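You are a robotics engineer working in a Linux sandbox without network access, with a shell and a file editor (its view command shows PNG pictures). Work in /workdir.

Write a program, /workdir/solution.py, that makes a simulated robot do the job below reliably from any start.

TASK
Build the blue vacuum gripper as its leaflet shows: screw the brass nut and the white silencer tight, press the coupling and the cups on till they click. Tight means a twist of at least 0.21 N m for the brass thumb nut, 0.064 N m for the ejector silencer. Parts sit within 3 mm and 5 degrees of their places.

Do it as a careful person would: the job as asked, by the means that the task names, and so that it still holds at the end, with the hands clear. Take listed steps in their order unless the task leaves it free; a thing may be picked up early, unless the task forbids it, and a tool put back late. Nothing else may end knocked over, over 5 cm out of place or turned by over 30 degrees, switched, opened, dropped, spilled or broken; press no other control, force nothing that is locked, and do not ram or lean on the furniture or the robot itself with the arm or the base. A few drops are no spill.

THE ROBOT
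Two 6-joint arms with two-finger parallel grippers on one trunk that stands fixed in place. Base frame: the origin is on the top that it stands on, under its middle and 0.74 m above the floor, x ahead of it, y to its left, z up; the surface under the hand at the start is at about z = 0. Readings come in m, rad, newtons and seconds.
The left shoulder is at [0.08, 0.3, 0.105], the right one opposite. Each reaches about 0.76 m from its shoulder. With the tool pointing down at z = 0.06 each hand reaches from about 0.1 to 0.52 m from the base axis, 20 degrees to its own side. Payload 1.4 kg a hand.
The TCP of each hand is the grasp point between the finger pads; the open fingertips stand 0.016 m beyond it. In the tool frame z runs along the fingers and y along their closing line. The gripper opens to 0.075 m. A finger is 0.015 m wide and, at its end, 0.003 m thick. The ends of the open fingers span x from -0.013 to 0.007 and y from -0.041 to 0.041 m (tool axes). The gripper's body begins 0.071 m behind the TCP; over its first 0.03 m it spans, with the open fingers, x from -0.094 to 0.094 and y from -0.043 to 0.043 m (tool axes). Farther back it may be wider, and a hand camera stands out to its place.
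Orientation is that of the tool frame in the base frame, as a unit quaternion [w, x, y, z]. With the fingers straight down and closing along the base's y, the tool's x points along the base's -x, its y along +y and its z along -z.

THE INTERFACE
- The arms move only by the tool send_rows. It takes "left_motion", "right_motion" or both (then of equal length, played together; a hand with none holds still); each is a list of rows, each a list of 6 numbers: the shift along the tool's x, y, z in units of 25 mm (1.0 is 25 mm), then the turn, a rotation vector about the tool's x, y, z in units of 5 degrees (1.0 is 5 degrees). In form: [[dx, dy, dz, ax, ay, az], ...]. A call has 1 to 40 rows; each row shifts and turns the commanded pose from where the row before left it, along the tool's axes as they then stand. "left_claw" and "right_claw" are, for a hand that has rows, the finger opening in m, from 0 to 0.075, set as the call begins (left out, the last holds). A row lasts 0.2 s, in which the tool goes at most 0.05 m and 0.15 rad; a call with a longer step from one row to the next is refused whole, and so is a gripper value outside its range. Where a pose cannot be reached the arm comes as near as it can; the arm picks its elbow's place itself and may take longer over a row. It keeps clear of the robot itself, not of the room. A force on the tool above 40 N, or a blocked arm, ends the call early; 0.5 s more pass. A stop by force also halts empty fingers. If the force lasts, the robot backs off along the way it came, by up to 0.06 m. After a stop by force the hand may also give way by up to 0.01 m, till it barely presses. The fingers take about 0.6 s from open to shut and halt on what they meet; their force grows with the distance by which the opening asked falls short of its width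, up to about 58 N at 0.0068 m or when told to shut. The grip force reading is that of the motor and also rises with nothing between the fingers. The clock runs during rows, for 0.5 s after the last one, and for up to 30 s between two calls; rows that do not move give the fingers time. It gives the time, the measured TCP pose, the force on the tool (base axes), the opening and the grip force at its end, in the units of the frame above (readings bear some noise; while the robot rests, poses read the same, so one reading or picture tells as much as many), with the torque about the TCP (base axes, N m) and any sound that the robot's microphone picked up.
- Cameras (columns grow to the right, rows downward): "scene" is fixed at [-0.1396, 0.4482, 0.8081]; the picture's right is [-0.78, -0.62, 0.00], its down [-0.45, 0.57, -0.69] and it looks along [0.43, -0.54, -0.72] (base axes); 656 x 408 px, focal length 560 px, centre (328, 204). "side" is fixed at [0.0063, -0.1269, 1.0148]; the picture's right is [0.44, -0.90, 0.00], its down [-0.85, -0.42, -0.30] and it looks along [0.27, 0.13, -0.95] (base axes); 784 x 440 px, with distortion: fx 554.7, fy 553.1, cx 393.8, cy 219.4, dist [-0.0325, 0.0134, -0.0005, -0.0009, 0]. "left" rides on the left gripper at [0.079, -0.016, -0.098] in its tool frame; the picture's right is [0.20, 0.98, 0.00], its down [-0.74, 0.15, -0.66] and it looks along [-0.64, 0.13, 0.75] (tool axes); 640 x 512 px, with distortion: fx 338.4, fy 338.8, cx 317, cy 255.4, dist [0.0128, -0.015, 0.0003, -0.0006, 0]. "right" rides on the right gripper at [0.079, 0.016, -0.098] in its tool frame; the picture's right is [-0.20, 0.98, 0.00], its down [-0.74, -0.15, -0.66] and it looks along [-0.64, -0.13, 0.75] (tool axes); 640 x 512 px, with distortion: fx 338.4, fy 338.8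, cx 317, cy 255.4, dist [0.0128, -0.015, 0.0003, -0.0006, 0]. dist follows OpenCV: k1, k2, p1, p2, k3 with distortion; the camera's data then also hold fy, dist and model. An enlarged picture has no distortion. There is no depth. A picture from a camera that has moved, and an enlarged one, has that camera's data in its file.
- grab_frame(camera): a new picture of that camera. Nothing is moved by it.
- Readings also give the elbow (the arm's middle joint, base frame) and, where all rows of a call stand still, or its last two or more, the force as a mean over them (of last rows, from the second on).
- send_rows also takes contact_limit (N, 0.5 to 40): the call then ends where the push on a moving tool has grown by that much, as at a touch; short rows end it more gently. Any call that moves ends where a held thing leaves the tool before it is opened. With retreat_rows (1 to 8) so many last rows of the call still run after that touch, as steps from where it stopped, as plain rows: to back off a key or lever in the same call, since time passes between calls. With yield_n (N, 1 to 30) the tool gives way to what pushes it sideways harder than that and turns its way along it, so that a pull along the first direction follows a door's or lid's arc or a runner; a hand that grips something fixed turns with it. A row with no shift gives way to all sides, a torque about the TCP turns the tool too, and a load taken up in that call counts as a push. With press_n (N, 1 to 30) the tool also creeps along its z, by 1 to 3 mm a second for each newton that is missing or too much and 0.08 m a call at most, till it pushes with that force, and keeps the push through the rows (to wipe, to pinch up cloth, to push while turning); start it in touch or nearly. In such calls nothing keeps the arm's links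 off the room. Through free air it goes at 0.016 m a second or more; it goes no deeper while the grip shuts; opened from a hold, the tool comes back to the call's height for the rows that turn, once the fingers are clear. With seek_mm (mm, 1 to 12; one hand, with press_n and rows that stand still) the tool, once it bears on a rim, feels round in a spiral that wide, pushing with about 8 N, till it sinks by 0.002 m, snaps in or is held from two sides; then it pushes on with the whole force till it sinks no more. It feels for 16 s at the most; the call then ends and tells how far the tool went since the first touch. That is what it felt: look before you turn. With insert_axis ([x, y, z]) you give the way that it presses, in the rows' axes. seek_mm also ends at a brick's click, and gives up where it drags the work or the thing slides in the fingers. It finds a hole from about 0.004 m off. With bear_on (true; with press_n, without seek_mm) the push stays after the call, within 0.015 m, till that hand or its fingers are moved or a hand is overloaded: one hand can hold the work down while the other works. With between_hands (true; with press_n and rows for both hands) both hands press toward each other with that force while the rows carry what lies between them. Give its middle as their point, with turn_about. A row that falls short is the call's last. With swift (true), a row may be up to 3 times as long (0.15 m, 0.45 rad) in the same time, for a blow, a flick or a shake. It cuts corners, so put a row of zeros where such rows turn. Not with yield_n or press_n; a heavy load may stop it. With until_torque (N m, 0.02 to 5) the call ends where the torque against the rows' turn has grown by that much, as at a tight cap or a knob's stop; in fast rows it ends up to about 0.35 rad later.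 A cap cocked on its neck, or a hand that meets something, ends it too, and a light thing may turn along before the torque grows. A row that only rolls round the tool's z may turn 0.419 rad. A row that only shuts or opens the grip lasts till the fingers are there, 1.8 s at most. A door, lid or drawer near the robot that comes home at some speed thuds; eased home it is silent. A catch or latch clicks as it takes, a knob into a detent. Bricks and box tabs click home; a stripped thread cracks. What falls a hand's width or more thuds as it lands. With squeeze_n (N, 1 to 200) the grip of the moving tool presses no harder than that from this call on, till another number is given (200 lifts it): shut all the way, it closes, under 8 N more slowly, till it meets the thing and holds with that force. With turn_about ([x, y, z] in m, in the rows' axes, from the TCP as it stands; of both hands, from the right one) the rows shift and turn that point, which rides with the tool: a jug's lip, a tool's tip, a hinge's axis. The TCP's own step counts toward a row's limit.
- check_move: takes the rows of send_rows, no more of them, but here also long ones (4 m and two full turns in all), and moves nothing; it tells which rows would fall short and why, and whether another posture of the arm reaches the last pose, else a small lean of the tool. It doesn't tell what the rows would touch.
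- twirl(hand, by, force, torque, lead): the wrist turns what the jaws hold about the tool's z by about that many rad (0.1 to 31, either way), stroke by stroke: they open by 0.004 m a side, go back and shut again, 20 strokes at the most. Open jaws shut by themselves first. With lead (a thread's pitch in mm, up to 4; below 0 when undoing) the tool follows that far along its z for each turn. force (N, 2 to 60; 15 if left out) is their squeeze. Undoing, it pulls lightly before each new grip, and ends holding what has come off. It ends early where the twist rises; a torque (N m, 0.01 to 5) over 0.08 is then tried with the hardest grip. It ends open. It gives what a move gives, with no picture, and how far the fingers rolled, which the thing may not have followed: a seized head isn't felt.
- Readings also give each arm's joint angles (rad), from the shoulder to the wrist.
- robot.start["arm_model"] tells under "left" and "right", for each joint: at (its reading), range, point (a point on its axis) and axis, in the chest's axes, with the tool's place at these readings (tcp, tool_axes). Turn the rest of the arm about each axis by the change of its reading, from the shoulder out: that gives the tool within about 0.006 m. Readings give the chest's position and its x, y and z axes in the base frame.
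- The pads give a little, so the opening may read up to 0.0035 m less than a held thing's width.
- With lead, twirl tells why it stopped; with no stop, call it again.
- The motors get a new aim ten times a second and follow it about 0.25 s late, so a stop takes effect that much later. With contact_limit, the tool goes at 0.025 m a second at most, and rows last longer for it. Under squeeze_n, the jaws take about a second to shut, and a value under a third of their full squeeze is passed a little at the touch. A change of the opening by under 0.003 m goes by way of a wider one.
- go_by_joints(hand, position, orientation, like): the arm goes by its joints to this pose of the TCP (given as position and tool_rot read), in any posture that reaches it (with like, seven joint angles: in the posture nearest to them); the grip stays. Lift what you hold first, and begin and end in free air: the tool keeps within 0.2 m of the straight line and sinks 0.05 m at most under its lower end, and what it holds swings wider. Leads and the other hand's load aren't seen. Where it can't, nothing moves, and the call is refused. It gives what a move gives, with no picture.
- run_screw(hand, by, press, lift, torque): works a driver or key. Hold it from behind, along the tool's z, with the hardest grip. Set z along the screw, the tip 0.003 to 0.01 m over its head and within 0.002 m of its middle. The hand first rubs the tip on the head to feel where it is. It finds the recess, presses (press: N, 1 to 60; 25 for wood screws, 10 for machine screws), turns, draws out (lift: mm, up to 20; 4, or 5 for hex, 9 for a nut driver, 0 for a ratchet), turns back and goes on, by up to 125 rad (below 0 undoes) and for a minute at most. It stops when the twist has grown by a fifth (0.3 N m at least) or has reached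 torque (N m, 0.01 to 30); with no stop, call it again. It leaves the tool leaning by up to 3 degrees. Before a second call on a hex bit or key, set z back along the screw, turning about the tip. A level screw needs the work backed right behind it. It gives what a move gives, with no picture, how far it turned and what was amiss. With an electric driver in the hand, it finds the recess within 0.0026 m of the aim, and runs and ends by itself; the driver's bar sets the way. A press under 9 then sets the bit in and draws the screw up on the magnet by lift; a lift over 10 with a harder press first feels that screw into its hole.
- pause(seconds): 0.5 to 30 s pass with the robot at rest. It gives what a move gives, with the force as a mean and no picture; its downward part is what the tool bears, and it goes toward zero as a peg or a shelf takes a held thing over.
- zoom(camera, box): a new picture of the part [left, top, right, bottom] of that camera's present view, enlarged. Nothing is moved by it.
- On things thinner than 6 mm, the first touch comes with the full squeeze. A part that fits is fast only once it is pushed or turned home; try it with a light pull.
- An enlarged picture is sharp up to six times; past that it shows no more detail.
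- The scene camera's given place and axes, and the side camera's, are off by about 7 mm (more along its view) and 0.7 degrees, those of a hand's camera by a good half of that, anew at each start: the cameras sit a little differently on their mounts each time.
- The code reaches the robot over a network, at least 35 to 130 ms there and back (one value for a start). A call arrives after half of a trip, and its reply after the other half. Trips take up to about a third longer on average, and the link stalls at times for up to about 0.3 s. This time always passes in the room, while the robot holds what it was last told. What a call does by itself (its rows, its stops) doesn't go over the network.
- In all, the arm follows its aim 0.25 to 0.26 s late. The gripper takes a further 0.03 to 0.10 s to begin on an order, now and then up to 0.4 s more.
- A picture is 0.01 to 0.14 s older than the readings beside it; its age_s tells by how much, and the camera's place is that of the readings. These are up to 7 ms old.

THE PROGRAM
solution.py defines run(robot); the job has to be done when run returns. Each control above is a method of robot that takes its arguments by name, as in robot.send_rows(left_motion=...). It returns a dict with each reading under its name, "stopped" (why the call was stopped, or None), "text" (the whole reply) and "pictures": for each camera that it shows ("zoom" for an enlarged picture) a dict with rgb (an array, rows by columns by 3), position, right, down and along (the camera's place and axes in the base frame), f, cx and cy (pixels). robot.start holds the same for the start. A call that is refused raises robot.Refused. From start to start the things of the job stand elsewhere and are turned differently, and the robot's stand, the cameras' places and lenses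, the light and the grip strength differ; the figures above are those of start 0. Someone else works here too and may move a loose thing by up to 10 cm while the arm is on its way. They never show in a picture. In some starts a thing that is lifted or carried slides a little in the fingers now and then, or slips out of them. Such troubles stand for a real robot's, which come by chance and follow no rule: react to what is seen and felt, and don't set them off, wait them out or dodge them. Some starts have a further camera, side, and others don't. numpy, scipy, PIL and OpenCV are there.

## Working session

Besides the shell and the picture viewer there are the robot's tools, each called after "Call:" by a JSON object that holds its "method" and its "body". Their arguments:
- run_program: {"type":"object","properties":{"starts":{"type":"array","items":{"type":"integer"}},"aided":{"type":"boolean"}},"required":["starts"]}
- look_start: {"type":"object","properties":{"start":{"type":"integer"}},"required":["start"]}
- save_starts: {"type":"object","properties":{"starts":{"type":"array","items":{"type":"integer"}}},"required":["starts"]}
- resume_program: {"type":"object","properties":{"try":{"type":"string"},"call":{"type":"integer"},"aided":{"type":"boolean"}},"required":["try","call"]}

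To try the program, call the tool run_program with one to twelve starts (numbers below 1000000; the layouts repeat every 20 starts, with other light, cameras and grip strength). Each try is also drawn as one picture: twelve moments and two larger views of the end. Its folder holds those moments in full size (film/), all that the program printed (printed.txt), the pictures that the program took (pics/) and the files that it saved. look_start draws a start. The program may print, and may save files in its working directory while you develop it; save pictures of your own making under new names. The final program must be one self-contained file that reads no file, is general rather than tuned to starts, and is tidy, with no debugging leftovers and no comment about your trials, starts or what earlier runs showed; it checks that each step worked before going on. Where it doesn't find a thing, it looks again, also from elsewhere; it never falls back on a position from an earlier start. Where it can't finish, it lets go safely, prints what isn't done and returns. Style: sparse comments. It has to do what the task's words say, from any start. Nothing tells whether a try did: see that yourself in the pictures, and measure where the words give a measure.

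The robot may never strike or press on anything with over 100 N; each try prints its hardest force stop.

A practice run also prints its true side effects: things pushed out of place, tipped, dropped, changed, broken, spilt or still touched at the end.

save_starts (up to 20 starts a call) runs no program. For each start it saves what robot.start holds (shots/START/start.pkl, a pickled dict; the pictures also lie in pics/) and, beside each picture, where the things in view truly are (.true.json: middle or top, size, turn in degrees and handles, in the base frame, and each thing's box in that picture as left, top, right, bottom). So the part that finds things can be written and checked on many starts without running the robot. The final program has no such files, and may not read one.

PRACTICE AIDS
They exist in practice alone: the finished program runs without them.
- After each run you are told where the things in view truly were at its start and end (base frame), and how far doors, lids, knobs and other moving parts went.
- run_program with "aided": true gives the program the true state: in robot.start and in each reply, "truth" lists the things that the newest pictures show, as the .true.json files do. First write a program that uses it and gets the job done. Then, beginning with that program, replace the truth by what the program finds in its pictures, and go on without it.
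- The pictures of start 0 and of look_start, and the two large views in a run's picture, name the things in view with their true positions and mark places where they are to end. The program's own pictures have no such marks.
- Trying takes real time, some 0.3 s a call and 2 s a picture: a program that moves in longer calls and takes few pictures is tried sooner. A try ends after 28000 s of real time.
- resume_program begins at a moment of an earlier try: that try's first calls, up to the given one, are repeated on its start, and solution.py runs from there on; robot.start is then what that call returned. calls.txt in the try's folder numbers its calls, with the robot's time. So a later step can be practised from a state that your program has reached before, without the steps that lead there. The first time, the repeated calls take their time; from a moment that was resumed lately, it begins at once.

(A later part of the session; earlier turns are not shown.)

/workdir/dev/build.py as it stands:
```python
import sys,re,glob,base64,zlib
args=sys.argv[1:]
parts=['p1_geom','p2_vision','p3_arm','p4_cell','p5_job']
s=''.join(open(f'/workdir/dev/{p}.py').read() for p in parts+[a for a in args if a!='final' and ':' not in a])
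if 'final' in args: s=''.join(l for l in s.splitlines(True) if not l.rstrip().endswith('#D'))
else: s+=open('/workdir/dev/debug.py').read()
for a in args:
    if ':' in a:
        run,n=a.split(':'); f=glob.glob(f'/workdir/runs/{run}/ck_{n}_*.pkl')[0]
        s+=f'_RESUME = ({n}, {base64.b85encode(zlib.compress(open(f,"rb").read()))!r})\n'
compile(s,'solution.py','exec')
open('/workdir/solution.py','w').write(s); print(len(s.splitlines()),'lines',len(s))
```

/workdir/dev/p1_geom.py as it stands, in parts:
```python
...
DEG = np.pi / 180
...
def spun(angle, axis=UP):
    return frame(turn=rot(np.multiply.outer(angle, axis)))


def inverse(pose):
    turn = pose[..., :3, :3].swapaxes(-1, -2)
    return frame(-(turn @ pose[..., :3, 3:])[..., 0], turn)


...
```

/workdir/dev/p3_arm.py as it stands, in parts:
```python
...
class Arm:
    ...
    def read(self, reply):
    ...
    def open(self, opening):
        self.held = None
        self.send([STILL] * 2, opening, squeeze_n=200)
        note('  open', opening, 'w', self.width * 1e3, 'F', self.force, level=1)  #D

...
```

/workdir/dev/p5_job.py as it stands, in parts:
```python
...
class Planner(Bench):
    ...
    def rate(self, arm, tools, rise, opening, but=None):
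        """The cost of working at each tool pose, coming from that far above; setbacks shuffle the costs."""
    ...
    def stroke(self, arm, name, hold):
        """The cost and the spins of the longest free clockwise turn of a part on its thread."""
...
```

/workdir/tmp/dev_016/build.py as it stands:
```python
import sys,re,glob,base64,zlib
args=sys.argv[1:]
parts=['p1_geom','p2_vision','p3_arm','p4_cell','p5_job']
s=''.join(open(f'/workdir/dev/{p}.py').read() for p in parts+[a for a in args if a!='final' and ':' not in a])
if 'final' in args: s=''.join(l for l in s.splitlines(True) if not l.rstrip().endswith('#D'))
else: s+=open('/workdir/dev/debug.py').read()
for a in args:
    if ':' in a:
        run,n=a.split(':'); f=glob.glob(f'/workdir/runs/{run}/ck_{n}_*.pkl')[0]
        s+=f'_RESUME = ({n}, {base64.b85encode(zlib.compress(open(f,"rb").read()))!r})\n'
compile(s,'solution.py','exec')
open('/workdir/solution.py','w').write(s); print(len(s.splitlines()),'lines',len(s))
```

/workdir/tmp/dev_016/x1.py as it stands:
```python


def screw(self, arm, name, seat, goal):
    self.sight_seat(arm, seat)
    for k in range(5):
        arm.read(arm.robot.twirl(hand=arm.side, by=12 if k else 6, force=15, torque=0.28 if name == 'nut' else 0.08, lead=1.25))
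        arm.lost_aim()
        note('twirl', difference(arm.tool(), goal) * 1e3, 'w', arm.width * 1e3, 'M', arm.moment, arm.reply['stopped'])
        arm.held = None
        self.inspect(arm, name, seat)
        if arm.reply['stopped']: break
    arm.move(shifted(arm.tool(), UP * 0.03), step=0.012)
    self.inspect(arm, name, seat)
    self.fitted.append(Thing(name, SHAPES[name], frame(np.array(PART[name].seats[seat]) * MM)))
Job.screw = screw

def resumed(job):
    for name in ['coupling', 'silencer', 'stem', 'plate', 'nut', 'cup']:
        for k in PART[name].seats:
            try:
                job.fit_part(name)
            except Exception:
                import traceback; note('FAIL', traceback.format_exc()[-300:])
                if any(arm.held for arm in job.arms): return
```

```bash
            target = shifted(target, (seen - target)[:3, 3] / 2)
        note('align', name, difference(arm.tool() @ arm.held.pose, target) * 1e3)  #D
        return target @ inverse(arm.held.pose)

    def engage(self, arm, goal, pecks):
        """Sets the held part down lightly, here and there around its mate, until it sinks in."""
        kind = PART[arm.held.name]
        level, ahead = kind.entry, unit(cross(goal[:3, 1], UP))
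        for a, b in pecks:
            offset = a * ahead + b * cross(UP, ahead)
            for _ in range(4):
                over, under = (shifted(goal, offset + UP * z) for z in (level + 3 * MM, max(level - 9 * MM, 0)))
                arm.ease(steps(arm.tool(), over, 2) + [over] * 2 + steps(over, under, 6) + [under] * 2, (2.0, 0.9),
                         touching=True)
                miss = self.miss(arm, goal)
                note('peck', arm.held.name, offset, 'miss', miss, 'F', arm.force * 1.0, arm.heard)  #D
                if miss[2] < kind.caught and norm(miss[:2]) < 2.5 * MM:
                    return True
                if miss[2] > level - 4 * MM:
                    break
                level = miss[2]
            arm.correct(0.6 * (miss - offset) * [1, 1, 0])
        return False

    def press(self, arm, goal):
        """Pushes the part that has found its way in, harder and harder, until it is home."""
        kind = PART[arm.held.name]
        count = int(max(self.miss(arm, goal)[2], 0) / (3 * MM)) + 1
        path = steps(arm.tool(), goal, count) + [goal] * 3
        for force in (6, 11, 15, 19, 24, 29) if kind.clicks else (3, 6, 9):
            arm.ease(path, (1.6, 0.7), np.linspace(force - 3, force, len(path)), touching=True)
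            path, miss = [goal] * 4, self.miss(arm, goal)
            note('press', force, miss, 'F', arm.force * 1.0, arm.heard)  #D
            if miss[2] < 2 * MM and (not kind.clicks or 'snap' in arm.heard or 'click' in arm.heard):
                return True
            if norm(miss[:2]) > 3 * MM or force > 10 and miss[2] > kind.caught - 1.8 * MM:
                return False
        return False

    def inspect(self, arm, name, seat, height=0.0):
        """Looks at a part that was let go on its seat; gives how high it stands and how sure that is."""
        thing = Thing(name, SHAPES[name], self.body @ shifted(seat, UP * height))
        view = arm.look(thing.middle, 0.16 if name == 'plate' else 0.11)
        body = self.sight_body(arm, view, [thing])
        if body is not None:
            arm.calibrate(self.body)
        seat = (self.body if body is None else body) @ seat
        others = arm.fingers() + placed(BODY[:1] + self.fitted, self.body if body is None else body)
        spread = (0.5 * MM, 0.5 * MM, 5 * MM, 1.5 * DEG, 1.5 * DEG, DEG)
        fits = [fit_pose([view], [thing.at(shifted(seat, UP * (height + z * MM)))], others, 0, spread,
                         max(PART[name].rough, 1.5 * MM)) for z in (0, 2, -2, 4.5)]
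        fit = max(fits, key=lambda fit: fit.support + 0.1 * (fit is fits[0]))
        show(view, 'fitted', [thing.at(fit.pose)], others, f'{fit.support:.2f}')  #D
        note('INSPECT', name, [round(f.support, 2) for f in fits], fit.count, difference(fit.pose, seat) * 1e3)  #D
        return fit.pose[2, 3] - seat[2, 3], fit.support

    def fit(self, arm):
        name, kind = arm.held.name, PART[arm.held.name]
        cost, seat = self.placing(arm, name, arm.held.pose)
        if not np.isfinite(cost):
            raise Trouble(f'the {name} cannot be fitted as it is held')
        over = shifted(self.body @ seat @ inverse(arm.held.pose), UP * (kind.entry + HOVER))
        self.travel(arm, arm.joints_for(over))
        goal, arm.heard = self.sight_seat(arm, seat), ''
        for pecks in (PECKS[:4], PECKS, PECKS[::-1]):
            arm.ease(steps(arm.tool(), shifted(goal, UP * (kind.entry + 4 * MM)), 4) + [shifted(goal, UP * (kind.entry + 4 * MM))] * 5)
            goal = self.sight_seat(arm, seat)
            if self.engage(arm, goal, pecks) and (kind.twist or self.press(arm, goal)):
                break
        else:
            arm.move(shifted(arm.tool(), UP * (kind.entry + HOVER)))
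            raise Trouble(f'the {name} would not go into its place')
        if kind.twist:
            self.screw(arm, seat, goal)
        else:
            self.release(arm)
            self.confirm(arm, name, seat)
        self.fitted.append(Thing(name, SHAPES[name], seat))

    def confirm(self, arm, name, seat):
        height, support = self.inspect(arm, name, seat)
        if support < 0.45:
            arm.move(shifted(arm.tool(), UP * 0.01), opening=WIDEST, wait=2)
            height, support = self.inspect(arm, name, seat)
        if support < 0.3:
            self.suspect(self.body[:3, 3], 0.15)
            raise Trouble(f'the {name} did not stay in its place')
        if support > 0.45 and height > 2.5 * MM:
            self.loose.append(Thing(name, SHAPES[name], self.body @ shifted(seat, UP * height), 4.0))
            raise Trouble(f'the {name} is not home')

    def screw(self, arm, seat, goal):
        raise Trouble('stop here')

    # -- the whole

    def missing(self, name):
        return len(self.free_seats(name)) - sum(thing.name == name for thing in self.loose)

    def advance(self, name):
        """Fits one part of that kind, or moves it to where it can be fitted from."""
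        mark(self, name)  #D
        if not self.survey(lambda: self.missing(name) <= 0, 0.3) and self.missing(name) == len(self.free_seats(name)):
            self.doubt[:] = 1
            raise Trouble(f'the {name} was not found')
        thing, plan = self.choose(name)
        self.pick(thing, plan)
        if plan.release is None:
            self.fit(plan.arm)
            self.setbacks = 0
        else:
            self.set_down(plan.arm, plan)

    def recover(self):
        """Leaves both hands empty."""
        for arm in self.arms:
            if self.holds(arm):
                self.put_away(arm)
            elif arm.held is not None:
                self.suspect(arm.tool()[:3, 3] * [1, 1, 0], 0.1)
                arm.open(PART[arm.held.name].opening)

    def complete(self, name):
        reason = 'it was moved about in vain'
        for _ in range(10 + 4 * len(PART[name].seats)):
            try:
                self.recover()
                self.advance(name)
            except Trouble as trouble:
                note('TROUBLE', trouble)  #D
                reason, self.setbacks = trouble, self.setbacks + 0.5
            if not self.free_seats(name):
                return
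            if self.setbacks > 4:
                break
        raise Trouble(reason)

    def build(self):
        self.start()
        self.survey(lambda: all(self.missing(name) <= 0 for name in PART), 2.0)
        for name in PART:
            self.complete(name)

    def leave(self):
        for step in (self.recover, self.recover, *[lambda arm=arm: self.park(arm) for arm in self.arms]):
            try:
                step()
            except Trouble as trouble:
                print(f'While clearing up: {trouble}.')


def run(robot):
    job = Job(robot)
    try:
        job.build()
    except Trouble as trouble:
        print(f'Stopped: {trouble}.')
    job.leave()
    left = [f'{len(job.free_seats(name))} x {name}' for name in PART if job.free_seats(name)]
    print('Not fitted: ' + ', '.join(left) + '.' if left else 'The gripper is built.')
E
cat > dev/x1.py <<'E'


def screw(self, arm, seat, goal):
    name, kind, hold = arm.held.name, PART[arm.held.name], arm.held.pose
    height = self.miss(arm, goal)[2]
    spins = self.stroke(arm, name, hold)[1]
    spins = spins - spins[0]
    note('span', spins[-1] / DEG, 'height', height * 1e3)
    squeeze = 10 if name == 'nut' else 6
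    def poses(spins, heights): return self.body @ seat @ frame(np.outer(heights, UP)) @ spun(spins) @ inverse(hold)
    def report(tag):
        note(tag, 'h', round(height * 1e3, 1), 'M', arm.moment * 1e3, 'F', arm.force * 10, 'e', (arm.aim - arm.motor) * 1e3, 'w', arm.width * 1e3, arm.reply[arm.side + '_finger_force'], arm.heard)
    def turn(spins, heights, **k):
        p = poses(spins, heights)
        arm.follow(arm.joints_for(p[1:]), wait=1, **k)
        return difference(arm.tool(), p[-1]) * 1e3
    over = 0
    for k in range(30):
        arm.shut(squeeze)
        heights = np.maximum(height + spins * LEAD, 0)
        d = turn(spins, heights, push=2.0 * (k < 3), touching=True)
        over += height < 0.1 * MM
        height = heights[-1]
        report(f'stroke {k} {d}')
        arm.open(kind.opening)
        hold = frame(PAD) @ spun(np.pi, SIDEWAYS) @ frame(-UP * kind.grip)
        if k == 0: self.inspect(arm, name, seat, height)
        d = turn(spins[::-2], heights[-1] + 0 * spins[::-2], swift=True)
        note('back', d)
        if k % 2 == 0 or height < 1 * MM:
            seen, support = self.inspect(arm, name, seat, height)
            if support > 0.45: height = max(seen, 0) if seen > 0.5 * MM or over == 0 else 0
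        if over >= 2 or k > (22 if name == 'nut' else 11): break
    short = spins[:5]
    for squeeze in (3, 6, 10, 15, 22, 30, 42, 58):
        arm.open(kind.opening)
        turn(short[::-1], 0 * short)
        turn(short, 0 * short); report('free')
        turn(short[::-1], 0 * short)
        arm.shut(squeeze)
        report(f'shut {squeeze}')
        d = turn(short, 0 * short, touching=True)
        report(f'RAMP {squeeze} {d}')
        if 'crack' in arm.heard: break
    arm.open(kind.opening)
    arm.move(shifted(arm.tool(), UP * 0.03))
    self.inspect(arm, name, seat)
Job.screw = screw
E
python dev/build.py x1 && cat > /tmp/s8.py <<'E'
exec(open('/workdir/dev/an/off.py').read())
import time
old=_load(open('/workdir/runs/016_start4/ck_58_coupling.pkl','rb').read(),None)
job=Job.__new__(Job); job.__dict__.update(old.__dict__); job.setbacks=0; job.dice=np.random.default_rng(0); job.visited=[]
job.body=shifted(job.body,-UP*MM); job.leaflets=old.leaflets; job.lay_out_mat(); job.doubt[:]=0
for a in job.arms: print(job.parking(a), a.gaps(job.parking(a)[None],job.fixtures(),.075))
for name in PART:
    t=time.time(); th,p=job.choose(name); print(name,th.middle*1e3,p.arm.side,round(p.cost,1),round(180-lean(p.grasp)/DEG),None if p.rest is None else p.rest[:3,3]*1e3,round(time.time()-t,1))
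    if PART[name].twist: print(job.stroke(p.arm,name,p.hold)[1][[0,-1]]/DEG)
E
python /tmp/s8.py
```

```text
1899 lines 95386
[-0.9 -0.4  1.9  1.5  1.6  0. ] [0.]
[-0.9 -0.4  1.9  1.5  1.6 -0.1] [0.]
stem [ 179.4 -219.9   23.5] right 3.0 0 None 0.5
plate [ 333.6 -427.     4.5] right 6.4 10 None 0.2
nut [ 158.6 -137.8    7.5] right 5.0 0 None 0.6
[-232. -424.]
silencer [309.6 -23.9  14.5] right 4.8 0 None 0.5
[-248. -440.]
coupling [436.5 -41.1  12. ] right 4.4 0 None 0.3
cup [ 221.2 -156.8   12. ] right 2.7 0 None 0.4
```

```bash
cd /workdir; python - <<'E'
s=open('dev/x1.py').read()
s=s.replace("""    spins = self.stroke(arm, name, hold)[1]
    spins = spins - spins[0]
""","""    spins = -np.arange(25) * 8 * DEG
    free = np.isfinite(self.rate(arm, self.body @ seat @ spun(spins) @ inverse(hold), kind.entry, kind.opening))
    spins = spins[:(np.argmin(np.r_[free, False]) - 1) // 2 * 2 + 1]
""")
open('dev/x1.py','w').write(s)
E
python dev/build.py x1
```

```text
1900 lines 95532
```

Call:
{"method": "run_program", "body": {"starts": [1,4]}}

```text
start 1: the program ran to its end; ended at 1902 s after 595 calls; force stops 0; side effects: none; picture: runs/017_start1/film.png
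truly, at the start (base frame, m): cup stem middle [0.205, -0.112, 0.024], turned 174.0 degrees; cup stem middle [0.436, -0.037, 0.024], turned -81.0 degrees; cup stem middle [0.208, -0.061, 0.024], turned 56.0 degrees; cup stem middle [0.257, -0.055, 0.024], turned 90.0 degrees; clamp plate middle [0.379, -0.27, 0.005], turned 1.0 degrees; brass thumb nut middle [0.339, -0.192, 0.008], turned -87.0 degrees; ejector silencer middle [0.127, 0.049, 0.015], turned 127.0 degrees; hose coupling middle [0.449, 0.016, 0.012], turned -44.0 degrees; suction cup middle [0.199, 0.045, 0.012], turned -56.0 degrees; suction cup middle [0.315, 0.243, 0.012], turned 94.0 degrees; suction cup middle [0.346, -0.342, 0.012], turned -74.0 degrees; suction cup middle [0.307, 0.076, 0.012], turned -100.0 degrees; blue pump head middle [0.36, 0.32, 0.013], turned -90.0 degrees; inlet filter middle [0.465, 0.33, 0.02], turned -90.0 degrees; valve plate middle [0.36, 0.408, 0.005], turned -90.0 degrees; pump diaphragm middle [0.468, 0.405, 0.007], turned -90.0 degrees
truly, at the end (base frame, m): cup stem middle [0.352, -0.006, 0.055], turned 87.0 degrees; cup stem middle [0.356, -0.096, 0.056], turned -167.0 degrees; cup stem middle [0.318, -0.008, 0.055], turned 103.0 degrees; cup stem middle [0.322, -0.098, 0.055], turned 78.0 degrees; clamp plate middle [0.337, -0.052, 0.053], turned 93.0 degrees; brass thumb nut middle [0.337, -0.052, 0.065], turned 88.0 degrees; ejector silencer middle [0.127, 0.049, 0.015], turned 127.0 degrees; hose coupling middle [0.449, 0.016, 0.012], turned -44.0 degrees; suction cup middle [0.199, 0.045, 0.012], turned -56.0 degrees; suction cup middle [0.315, 0.243, 0.012], turned 94.0 degrees; suction cup middle [0.346, -0.342, 0.012], turned -74.0 degrees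; suction cup middle [0.307, 0.076, 0.012], turned -100.0 degrees; green lens middle [0.17, -0.455, 0.028], turned -90.0 degrees; red bulb middle [0.08, -0.455, 0.014], turned -90.0 degrees; black thumb nut middle [0.235, 0.408, 0.008], turned -90.0 degrees; black thumb nut middle [0.235, 0.465, 0.008], turned -90.0 degrees
Stopped: the nut was not found.
Not fitted: 1 x nut, 1 x silencer, 1 x coupling, 4 x cup.

start 4: the program ran to its end; ended at 1304 s after 419 calls; force stops 0; side effects: none; picture: runs/017_start4/film.png
truly, at the start (base frame, m): cup stem middle [0.463, 0.123, 0.024], turned 160.0 degrees; cup stem middle [0.27, 0.088, 0.024], turned 68.0 degrees; cup stem middle [0.18, -0.216, 0.024], turned -136.0 degrees; cup stem middle [0.48, -0.063, 0.024], turned -135.0 degrees; clamp plate middle [0.332, -0.426, 0.005], turned -45.0 degrees; brass thumb nut middle [0.16, -0.133, 0.008], turned 108.0 degrees; ejector silencer middle [0.312, -0.022, 0.015], turned 55.0 degrees; hose coupling middle [0.441, -0.038, 0.012], turned 92.0 degrees; suction cup middle [0.222, -0.154, 0.012], turned -169.0 degrees; suction cup middle [0.437, -0.305, 0.012], turned -57.0 degrees; suction cup middle [0.454, -0.21, 0.012], turned -137.0 degrees; suction cup middle [0.186, -0.025, 0.012], turned -95.0 degrees; valve plate middle [0.36, 0.308, 0.005], turned -90.0 degrees; inlet filter middle [0.465, 0.23, 0.02], turned -90.0 degrees; pump diaphragm middle [0.468, 0.305, 0.007], turned -90.0 degrees; blue pump head middle [0.36, 0.22, 0.013], turned -90.0 degrees
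truly, at the end (base frame, m): cup stem middle [0.323, -0.2, 0.056], turned 116.0 degrees; cup stem middle [0.357, -0.11, 0.056], turned -67.0 degrees; cup stem middle [0.323, -0.11, 0.056], turned -90.0 degrees; cup stem middle [0.357, -0.2, 0.056], turned 106.0 degrees; clamp plate middle [0.332, -0.426, 0.005], turned -45.0 degrees; brass thumb nut middle [0.16, -0.133, 0.008], turned 108.0 degrees; ejector silencer middle [0.312, -0.022, 0.015], turned 55.0 degrees; hose coupling middle [0.441, -0.038, 0.012], turned 92.0 degrees; suction cup middle [0.222, -0.154, 0.012], turned -169.0 degrees; suction cup middle [0.437, -0.305, 0.012], turned -57.0 degrees; suction cup middle [0.454, -0.21, 0.012], turned -137.0 degrees; suction cup middle [0.186, -0.025, 0.012], turned -95.0 degrees; link pipe middle [0.235, 0.475, 0.013], turned -90.0 degrees; black thumb nut middle [0.235, 0.365, 0.008], turned -90.0 degrees; green lens middle [0.17, -0.555, 0.028], turned -90.0 degrees; black thumb nut middle [0.235, 0.308, 0.008], turned -90.0 degrees
Stopped: the stem is not where it was seen.
Not fitted: 1 x stem, 1 x plate, 1 x nut, 1 x silencer, 1 x coupling, 4 x cup.
```

```bash
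cd /workdir; grep -v '^  ' runs/017_start1/log.txt | grep -vE 'observe|\] body|seen-nom' | cut -c1-220 | head -150
```

```text
[8 #7] seat right [ 0.2 -5.8  0.5  0.1  1.6  0.5] 0.917
[21 #15] calibrated right [  0.2  -7.    3.   10.5  28.5 -47.9   0.    0.   -0.4  -2.   -3.8   0.    0.3  -5.8   0.5  -0.3   1.3   0. ] [341.2 -55.2  44.2   0.9   9.6 -12. ]
[34 #18] seat left [-2.6  3.9  4.1  2.4  1.4 -1.5] 0.929
[49 #26] calibrated left [-1.8 -9.8  0.4 17.6 11.4 17.4  0.6 -0.4 -0.6  3.4 -5.2  0.1 -2.6  3.8  4.1  1.7  1.4 -2. ] [341.2 -55.2  44.2   0.9   9.6 -12. ]
[69 #31] MARK stem
[69 #31] PLAN stem direct [258.5 -54.2  23.5]mm right 3 tilt 0 None
[75 #33] part stem [np.float64(0.79), np.float64(0.3)] 112 [258.9 -53.4   0.8]mm [ 0.5  0.8  0.8  0.6 14.1 -0. ]
[85 #37] in tool [ 0.6 -0.6  1.9 -0.2  2.6 -4.8]
[88 #40] held stem [np.float64(0.79)] 66 [ 1.5  0.1 40.4]mm [ 0.3  0.1 -0.5 -3.3  1.5  0. ] axis [-3.  -3.3]
[91 #43] held stem [np.float64(0.75)] 62 [ 1.7  0.1 40.3]mm [ 0.11 -0.01 -0.15 -0.9  -0.47  0.  ] axis [-2.6 -4.2]
[91 #43] align stem [ 2.8 -1.1 23.7  7.6 -9.1 -1.4]
[94 #45] held stem [np.float64(0.81)] 68 [ 1.7  0.1 40.1]mm [ 0.09 -0.01 -0.14  0.64 -1.47 -0.  ] axis [-1.1 -3.6]
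[94 #45] align stem [-1.3  2.  17.5  9.  -5.1 -1.5]
[98 #46] peck stem [0. 0. 0.]mm miss [ 0.  -0.3  5. ]mm F [1.1 0.7 1. ] 
[99 #47] press 3 [-0.6  0.9 -0.1]mm F [-0.1 -0.6  4.2] 
[103 #51] INSPECT stem [np.float64(0.72), np.float64(0.76), np.float64(0.73), np.float64(0.4)] 98 [-0.1  0.4 -0.7 -3.7 -0.3  0. ]
[103 #51] MARK stem
[103 #51] PLAN stem direct [437.6 -36.8  23.5]mm right 3.5 tilt 0 None
[108 #54] part stem [np.float64(0.88), np.float64(0.32)] 123 [438.3 -37.4  -1. ]mm [ 0.8 -0.5 -1.  -4.9  4.6 -0. ]
[121 #59] in tool [-0.2  0.   0.3  2.3  4.5 -1.8]
[124 #62] held stem [np.float64(0.79)] 59 [ 0.7  0.2 38.6]mm [ 0.1  0.2 -0.5 -4.5 -0.3  0. ] axis [-3.4 -4.5]
[131 #66] held stem [np.float64(0.8)] 61 [ 0.8  0.2 38.6]mm [ 0.09  0.01 -0.03 -0.95  0.04  0.  ] axis [-3.5 -5.4]
[131 #66] align stem [-3.2 -1.6 18.2 -1.2  4.4 -6.2]
[134 #68] held stem [np.float64(0.84)] 64 [ 0.8  0.2 38.5]mm [-0.01 -0.01 -0.09  1.08 -1.39 -0.  ] axis [-2.1 -4.3]
[134 #68] align stem [-0.1  0.5 19.6  3.9 -7.8 -5.2]
[137 #69] peck stem [0. 0. 0.]mm miss [ 2.4  2.2 12.1]mm F [2.4 2.1 4.2] 
[140 #70] peck stem [0. 0. 0.]mm miss [-1.1  0.6  5.7]mm F [-1.2 -0.1 -0.1] 
[142 #71] press 3 [-0.5  0.3  0.5]mm F [-0.6  0.   1.2] 
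[145 #75] INSPECT stem [np.float64(0.82), np.float64(0.82), np.float64(0.81), np.float64(0.42)] 111 [-0.   0.2 -0.4 -4.7 -0.8  0. ]
[145 #75] MARK stem
[145 #75] PLAN stem direct [209.6 -57.8  23.5]mm right 3.1 tilt 0 None
[149 #78] part stem [np.float64(0.72), np.float64(0.22)] 102 [209.9 -59.    0.8]mm [ 0.4 -1.2  0.8 -1.7  8.4 -0. ]
[158 #81] in tool [ 0.79  1.08  0.34 -1.11  1.05  1.15]
[160 #84] held stem [np.float64(0.7)] 57 [ 1.6  0.1 39.1]mm [ 0.3  0.1 -0.2 -3.9 -8.  -0. ] axis [ 8.7 -3.9]
[165 #88] held stem [np.float64(0.76)] 61 [ 1.9  0.1 39. ]mm [ 0.3 -0.  -0.1 -1.  13.5  0. ] axis [-4.8 -4.9]
[165 #88] align stem [  1.2  -0.4  19.6 -12.1   0.2  -0.2]
[168 #90] held stem [np.float64(0.87)] 71 [ 2.   0.1 38.9]mm [ 0.1   0.02 -0.11  1.46 -0.34 -0.  ] axis [-4.4 -3.4]
[168 #90] align stem [ -1.1  -0.6  13.  -11.6   8.   -1.1]
[172 #91] peck stem [-0.  0.  0.]mm miss [ 0.7  1.3 11.5]mm F [4.4 6.3 6. ] 
[175 #92] peck stem [-0.  0.  0.]mm miss [ 1.   1.7 11.4]mm F [ 1.1 -0.1  2.5] 
[178 #93] peck stem [-0.3  1.2  0. ]mm miss [-0.7  0.6  6.1]mm F [3.  5.1 2.1] 
[180 #94] press 3 [-0.9 -0.  -0.1]mm F [-100. -100. -100.]mm 
[183 #98] INSPECT stem [np.float64(0.73), np.float64(0.73), np.float64(0.73), np.float64(0.41)] 99 [-0.2  0.   0.1  0.4 -7.   0. ]
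[183 #98] MARK stem
[183 #98] PLAN stem direct [ 206.6 -110.    23.5]mm right 3.4 tilt 0 None
[187 #101] part stem [np.float64(0.74), np.float64(0.26)] 104 [ 206.5 -110.5    0.3]mm [-0.1 -0.5  0.3 -0.1  9.1 -0. ]
[196 #104] in tool [-0.1  0.5  0.9 -2.1 -0.8 -9.9]
[198 #107] held stem [np.float64(0.76)] 60 [ 1.1  0.1 39.6]mm [ 0.3  0.1 -0.3 -2.   7.   0. ] axis [-8.9 -2. ]
[206 #111] held stem [np.float64(0.81)] 64 [ 1.1  0.1 39.4]mm [ 0.   0.  -0.2 -0.6 -3.3  0. ] axis [-5.6 -2.6]
[206 #111] align stem [-2.   0.  17.7  2.2 -1.   2.6]
[209 #113] held stem [np.float64(0.85)] 67 [ 1.1  0.1 39.1]mm [ 0.   0.  -0.3  0.8 -2.3 -0. ] axis [-3.3 -1.7]
[209 #113] align stem [ 0.8  0.9 17.3  3.7 -6.4  2.4]
[212 #114] peck stem [0. 0. 0.]mm miss [-0.2 -0.6  1.7]mm F [-0.2 -1.3 -1.1] 
[213 #115] press 3 [ 0.9 -0.6 -0.2]mm F [2.2 1.4 4.5] 
[217 #119] INSPECT stem [np.float64(0.9), np.float64(0.89), np.float64(0.44), np.float64(0.43)] 123 [ 0.2  0.   0.2  2.5  9.1 -0. ]
[217 #119] MARK plate
[217 #119] PLAN plate direct [ 377.8 -271.4    5. ]mm right 5.2 tilt 0 None
[223 #123] part plate [np.float64(0.93)] 217 [ 377.  -269.7    1.2]mm [-0.8  1.7  0.7 -5.  -0.   0.6]
[228 #126] in tool [ 0.6 -0.   0.9  3.2 -1.2  3.2]
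[232 #129] held plate [np.float64(0.82)] 184 [ 1.1  0.3 18.4]mm [-0.2  0.3 -0.2  2.   0.7  2.2] axis [-3.5  2. ]
[239 #133] held plate [np.float64(0.95)] 213 [ 1.2  0.3 18.4]mm [0.1 0.  0.1 0.6 3.3 0.9] axis [-6.8  2.6]
[239 #133] align plate [  2.1  -0.8  35.6 -10.4  -1.6   0.7]
[241 #135] held plate [np.float64(0.96)] 215 [ 1.3  0.3 18.4]mm [ 0.   -0.   -0.    0.48  0.03  0.14] axis [-6.8  3.1]
[241 #135] align plate [ 2.1  0.4 34.  -0.1 -3.9 -2.6]
[245 #136] peck plate [0. 0. 0.]mm miss [-1.5 -0.4 21.6]mm F [ 0.1 -1.  -1.1] 
[248 #137] peck plate [0. 0. 0.]mm miss [-0.1 -0.9 15.5]mm F [ 2.   1.6 -0.4] 
[250 #138] peck plate [0. 0. 0.]mm miss [ 0.1 -1.2  8.1]mm F [ 1.6  1.4 -1.6] 
[252 #139] press 3 [-0.1 -0.7  0.6]mm F [-2.3 -0.9 -0.5] 
[256 #143] INSPECT plate [np.float64(0.29), np.float64(0.53), np.float64(0.21), np.float64(0.56)] 91 [-0.3  0.1  3.6  2.3  0.7  1. ]
[256 #143] TROUBLE the plate is not home
[256 #143] MARK plate
[256 #143] PLAN plate direct [341.3 -55.2  57.3]mm right 6.1 tilt 0 None
[258 #145] part plate [np.float64(0.94)] 149 [341.4 -55.8  50.1]mm [ 0.2 -0.6 -2.7 -4.1 -2.6  1.7]
[264 #148] in tool [ 0.1 -0.2 -0.2 -5.1  3.7 -0.8]
[267 #151] held plate [np.float64(0.87)] 194 [ 1.1  0.4 17.4]mm [ 0.4  0.4  0.1 -4.2 -1.4 -0.4] axis [-0.1 -4.2]
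[269 #153] held plate [np.float64(0.95)] 207 [ 1.3  0.3 17.4]mm [ 0.1 -0.  -0.  -3.6  2.4  0.4] axis [-2.5 -7.8]
[269 #153] align plate [ 1.7  2.6 38.4 11.3 -4.4  0.7]
[271 #155] held plate [np.float64(0.95)] 205 [ 1.3  0.3 17.4]mm [ 0.  -0.  -0.  -2.5  0.6  0.3] axis [ -3.1 -10.3]
[271 #155] align plate [ 1.8  1.  34.1  2.3  2.8 -1.2]
[274 #156] peck plate [0. 0. 0.]mm miss [-0.3 -0.5 20.8]mm F [ 2.1  1.6 -0.2] 
[278 #157] peck plate [0. 0. 0.]mm miss [-0.6 -0.2 11.4]mm F [3.2 3.  0.9] 
[279 #158] press 3 [-0.7 -0.5  0.6]mm F [0.3 0.4 1.3] 
[283 #162] INSPECT plate [np.float64(0.9), np.float64(0.9), np.float64(0.9), np.float64(0.53)] 146 [ -0.5  -0.4   0.2   6.1 -11.5   1. ]
[283 #162] MARK nut
[283 #162] PLAN nut direct [ 338.5 -191.1    7.5]mm right 7.1 tilt 0 None
[294 #167] part nut [np.float64(0.86), np.float64(0.57)] 94 [ 338.4 -191.7   -0.7]mm [-0.2 -0.7 -0.7  0.8  3.  -0. ]
[298 #169] in tool [ 0.1 -0.2  1.  -3.   0.4  3.5]
[301 #172] held nut [np.float64(0.88)] 77 [-1.4  0.1 19.4]mm [-1.3  0.1 -0.5  0.8 15.5 -0. ] axis [-10.4   0.8]
[312 #176] held nut [np.float64(0.84)] 74 [-1.3  0.1 19.4]mm [ 0.1  0.  -0.1  0.9  2.6 -0. ] axis [-13.    1.7]
[312 #176] align nut [ 1.1 -1.3 16.1 -7.8 -2.   5.3]
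[315 #178] held nut [np.float64(0.85)] 75 [-1.2  0.1 19.2]mm [ 0.1  0.  -0.2  0.3 -1.6 -0. ] axis [-11.5   2. ]
[315 #178] align nut [ 1.7  1.4 15.7  2.1 -2.8  5.3]
[318 #179] peck nut [-0.  0.  0.]mm miss [ 0.3  0.6 12.1]mm F [2.  1.2 5.3] 
[321 #180] peck nut [-0.  0.  0.]mm miss [-0.1  0.4 12.1]mm F [2.9 2.9 5.3] 
[324 #181] peck nut [-0.9  0.8  0. ]mm miss [-1.1 -1.   7.7]mm F [-0.8 -1.9 -1.1] 
[324 #181] span -192 height 7.7
[331 #183] stroke 0 [ 0.4 -1.1 -1.2 -4.2 -1.4  4.7] h 7 M [-10. -90.  30.] F [18. 21. 23.] e [-3.  -2.5 11.7 -4.8 11.3 11.8] w 29.2 13.6 
[332 #185] INSPECT nut [np.float64(0.68), np.float64(0.68), np.float64(0.67), np.float64(0.31)] 74 [-0.1 -0.1  7.   3.8  0.8 -0. ]
[336 #186] back [-0.8  0.5 -1.1 -3.5  3.5 -3.4]
[336 #187] INSPECT nut [np.float64(0.62), np.float64(0.62), np.float64(0.65), np.float64(0.5)] 68 [  0.2   0.2   7.7 -15.7   7.9   0.1]
[345 #189] stroke 1 [ 0.8 -1.9 -2.1 -2.  -2.2  2. ] h 7 M [-80.  10.  60.] F [29. 38.  2.] e [ 0.2 -0.5  5.1  1.5 10.8 12.3] w 28.9 11.3 
[349 #191] back [ 0.4 -1.6  0.1  1.8  1.2 -3.3]
[358 #193] stroke 2 [ 0.5 -1.5 -0.9 -5.7 -4.6  9.3] h 6.3 M [-130.  -30.  100.] F [29. 31. 30.] e [-3.1 -1.1 11.4 -4.2  6.5 16.2] w 28.6 11.2 
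[362 #195] back [ 0.2  0.1 -0.   1.1 -0.7 -3.3]
[362 #196] INSPECT nut [np.float64(0.54), np.float64(0.55), np.float64(0.52), np.float64(0.55)] 59 [  0.2   0.2   6.7 -13.4   7.3   0.1]
[371 #198] stroke 3 [ 0.2 -0.6 -0.2 -2.1 -2.1 11. ] h 6.1 M [-70.  20.  80.] F [23. 22.  2.] e [ -3.6 -10.8   8.9  -6.5   1.   17.4] w 29.3 9.8 
[375 #200] back [-0.  -0.3  0.   1.7  1.2  1.1]
[383 #202] stroke 4 [-0.3 -0.4  0.   0.9 -0.1 11. ] h 5.4 M [-110.   80.   90.] F [28. 34.  3.] e [-3.2 -9.6  7.3 -6.2 -0.4 17.8] w 29.4 10.8 
[387 #204] back [ 0.4 -0.9 -0.4 -3.9 -2.3  1.2]
[387 #205] INSPECT nut [np.float64(0.53), np.float64(0.5), np.float64(0.55), np.float64(0.33)] 58 [ 0.1  0.1  5.1 -8.1  2.2  0. ]
[396 #207] stroke 5 [-0.3 -0.1  0.3  2.9  4.5  9.3] h 4.4 M [-20. -20.  40.] F [42. 32.  2.] e [ -2.1 -12.6  11.7 -10.5  -2.1  17.3] w 28.9 9 
[400 #209] back [ 0.1 -0.5  0.6 -6.1 -2.9  1.3]
[408 #211] stroke 6 [-0.2 -0.8  0.7  4.4 -0.8 11. ] h 3.7 M [-80. -20.  70.] F [35. 28. 15.] e [-1.  -6.5  5.4 -5.  -3.8 19.9] w 29.5 8.7 
[413 #213] back [-0.2 -1.3 -0.1  0.2 -3.4  1.2]
[413 #214] INSPECT nut [np.float64(0.56), np.float64(0.58), np.float64(0.57), np.float64(0.34)] 61 [  0.1   0.1   3.7 -10.3   2.    0.1]
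[422 #216] stroke 7 [ 0.1 -0.7  0.1  3.6  1.9  9.3] h 3 M [-110.   10.   60.] F [53. 20. 12.] e [ -0.4 -10.2   7.6  -6.3  -3.   18.8] w 29.3 11.8 
[426 #218] back [-1.  -0.3  0.7  2.7 -2.5  1.2]
[434 #220] stroke 8 [ 0.3 -0.9  0.6 -3.5 -0.8  9.3] h 2.3 M [-20. -60. 100.] F [36. 19. 11.] e [ -3.1 -11.5  13.  -11.8   3.5  16.2] w 28.6 11 
[438 #222] back [-0.8 -0.   0.6  5.   3.9 -1.5]
[438 #223] INSPECT nut [np.float64(0.57), np.float64(0.57), np.float64(0.58), np.float64(0.28)] 62 [  0.2   0.2   2.3 -18.9   4.1   0.1]
[447 #225] stroke 9 [ 0.6 -1.1  1.  -2.8 -3.5 11.1] h 1.6 M [  0. -50.  50.] F [21. 18. 10.] e [ -2.5  -9.6  12.1 -10.3   2.7  18.6] w 29 8.9 
[452 #227] back [-0.3  0.7  0.1  0.5  3.6 -1.3]
[460 #229] stroke 10 [ 0.5 -1.1 -0.1 -3.3  3.7 12.2] h 1 M [-40. -60. 100.] F [27. 26.  8.] e [ -1.1 -15.9  15.8 -14.    6.1  21.1] w 29.5 12.8 
[464 #231] back [-0.3  0.3  0.2  0.9 -0.7 -3.1]
[464 #232] INSPECT nut [np.float64(0.63), np.float64(0.61), np.float64(0.61), np.float64(0.57)] 69 [  0.2   0.1   1.1 -14.8   0.6   0.1]
[473 #234] stroke 11 [ 0.3 -1.2  0.1 -3.1 -7.9 16.6] h 0.5 M [-110.   50.  130.] F [30. 22.  6.] e [-4.1 -6.6  4.7 -2.3 -0.  22.5] w 29.8 10.4 
[477 #236] back [ 0.2 -0.7 -1.2  5.7  5.9  3.2]
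[477 #237] INSPECT nut [np.float64(0.72), np.float64(0.72), np.float64(0.72), np.float64(0.49)] 78 [  0.3   0.4   0.7 -11.1   2.    0. ]
[486 #239] stroke 12 [ 0.5 -1.2  1.1 -5.5 -4.  25.7] h 0 M [-40. -50. 110.] F [25. 29.  6.] e [ -3.8 -12.5  17.2 -13.5  -0.1  31.9] w 29.5 11.3 
[490 #241] back [-0.2  1.8 -0.3 -3.   0.7  3.3]
[490 #242] INSPECT nut [np.float64(0.72), np.float64(0.72), np.float64(0.72), np.float64(0.7)] 79 [  0.2   0.2   0.7 -14.2   6.7   0.1]
[499 #244] stroke 13 [ 0.  -1.   1.2 10.5 -1.8 18.4] h 0 M [-40.   0. 150.] F [30. 30. -2.] e [ 1.8 -4.3  3.4 -1.2  0.7 30.2] w 29.5 8.9 
[503 #246] back [-0.2 -1.8  1.1 -3.4 -6.4 -0.2]
[503 #247] INSPECT nut [np.float64(0.64), np.float64(0.63), np.float64(0.59), np.float64(0.6)] 70 [  0.2   0.3   0.5 -14.    6.    0.1]
[512 #249] stroke 14 [ 0.1 -0.8  1.1  1.   5.7 11.4] h 0 M [ 20. -10. 160.] F [29. 21.  8.] e [ -0.4 -14.   17.1 -16.5  -3.2  21.1] w 29.1 9 
[516 #251] back [-0.4 -1.5 -0.4 -2.9 -0.2 -4.7]
[516 #252] INSPECT nut [np.float64(0.54), np.float64(0.55), np.float64(0.59), np.float64(0.52)] 59 [  0.2   0.3   0.8 -19.7   0.9   0.1]
[524 #254] TROUBLE the right arm was stopped: stopped in row 19 (right hand): the held thing left the tool; the commanded pose is now the measured one
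[524 #254] MARK nut
[658 #292] TROUBLE the nut was not found
[658 #292] MARK nut
[797 #334] TROUBLE the nut was not found
[797 #334] MARK nut
[946 #374] TROUBLE the nut was not found
[946 #374] MARK nut
[1119 #417] TROUBLE the nut was not found
[1119 #417] MARK nut
[1327 #463] TROUBLE the nut was not found
[1327 #463] MARK nut
[1505 #506] TROUBLE the nut was not found
```

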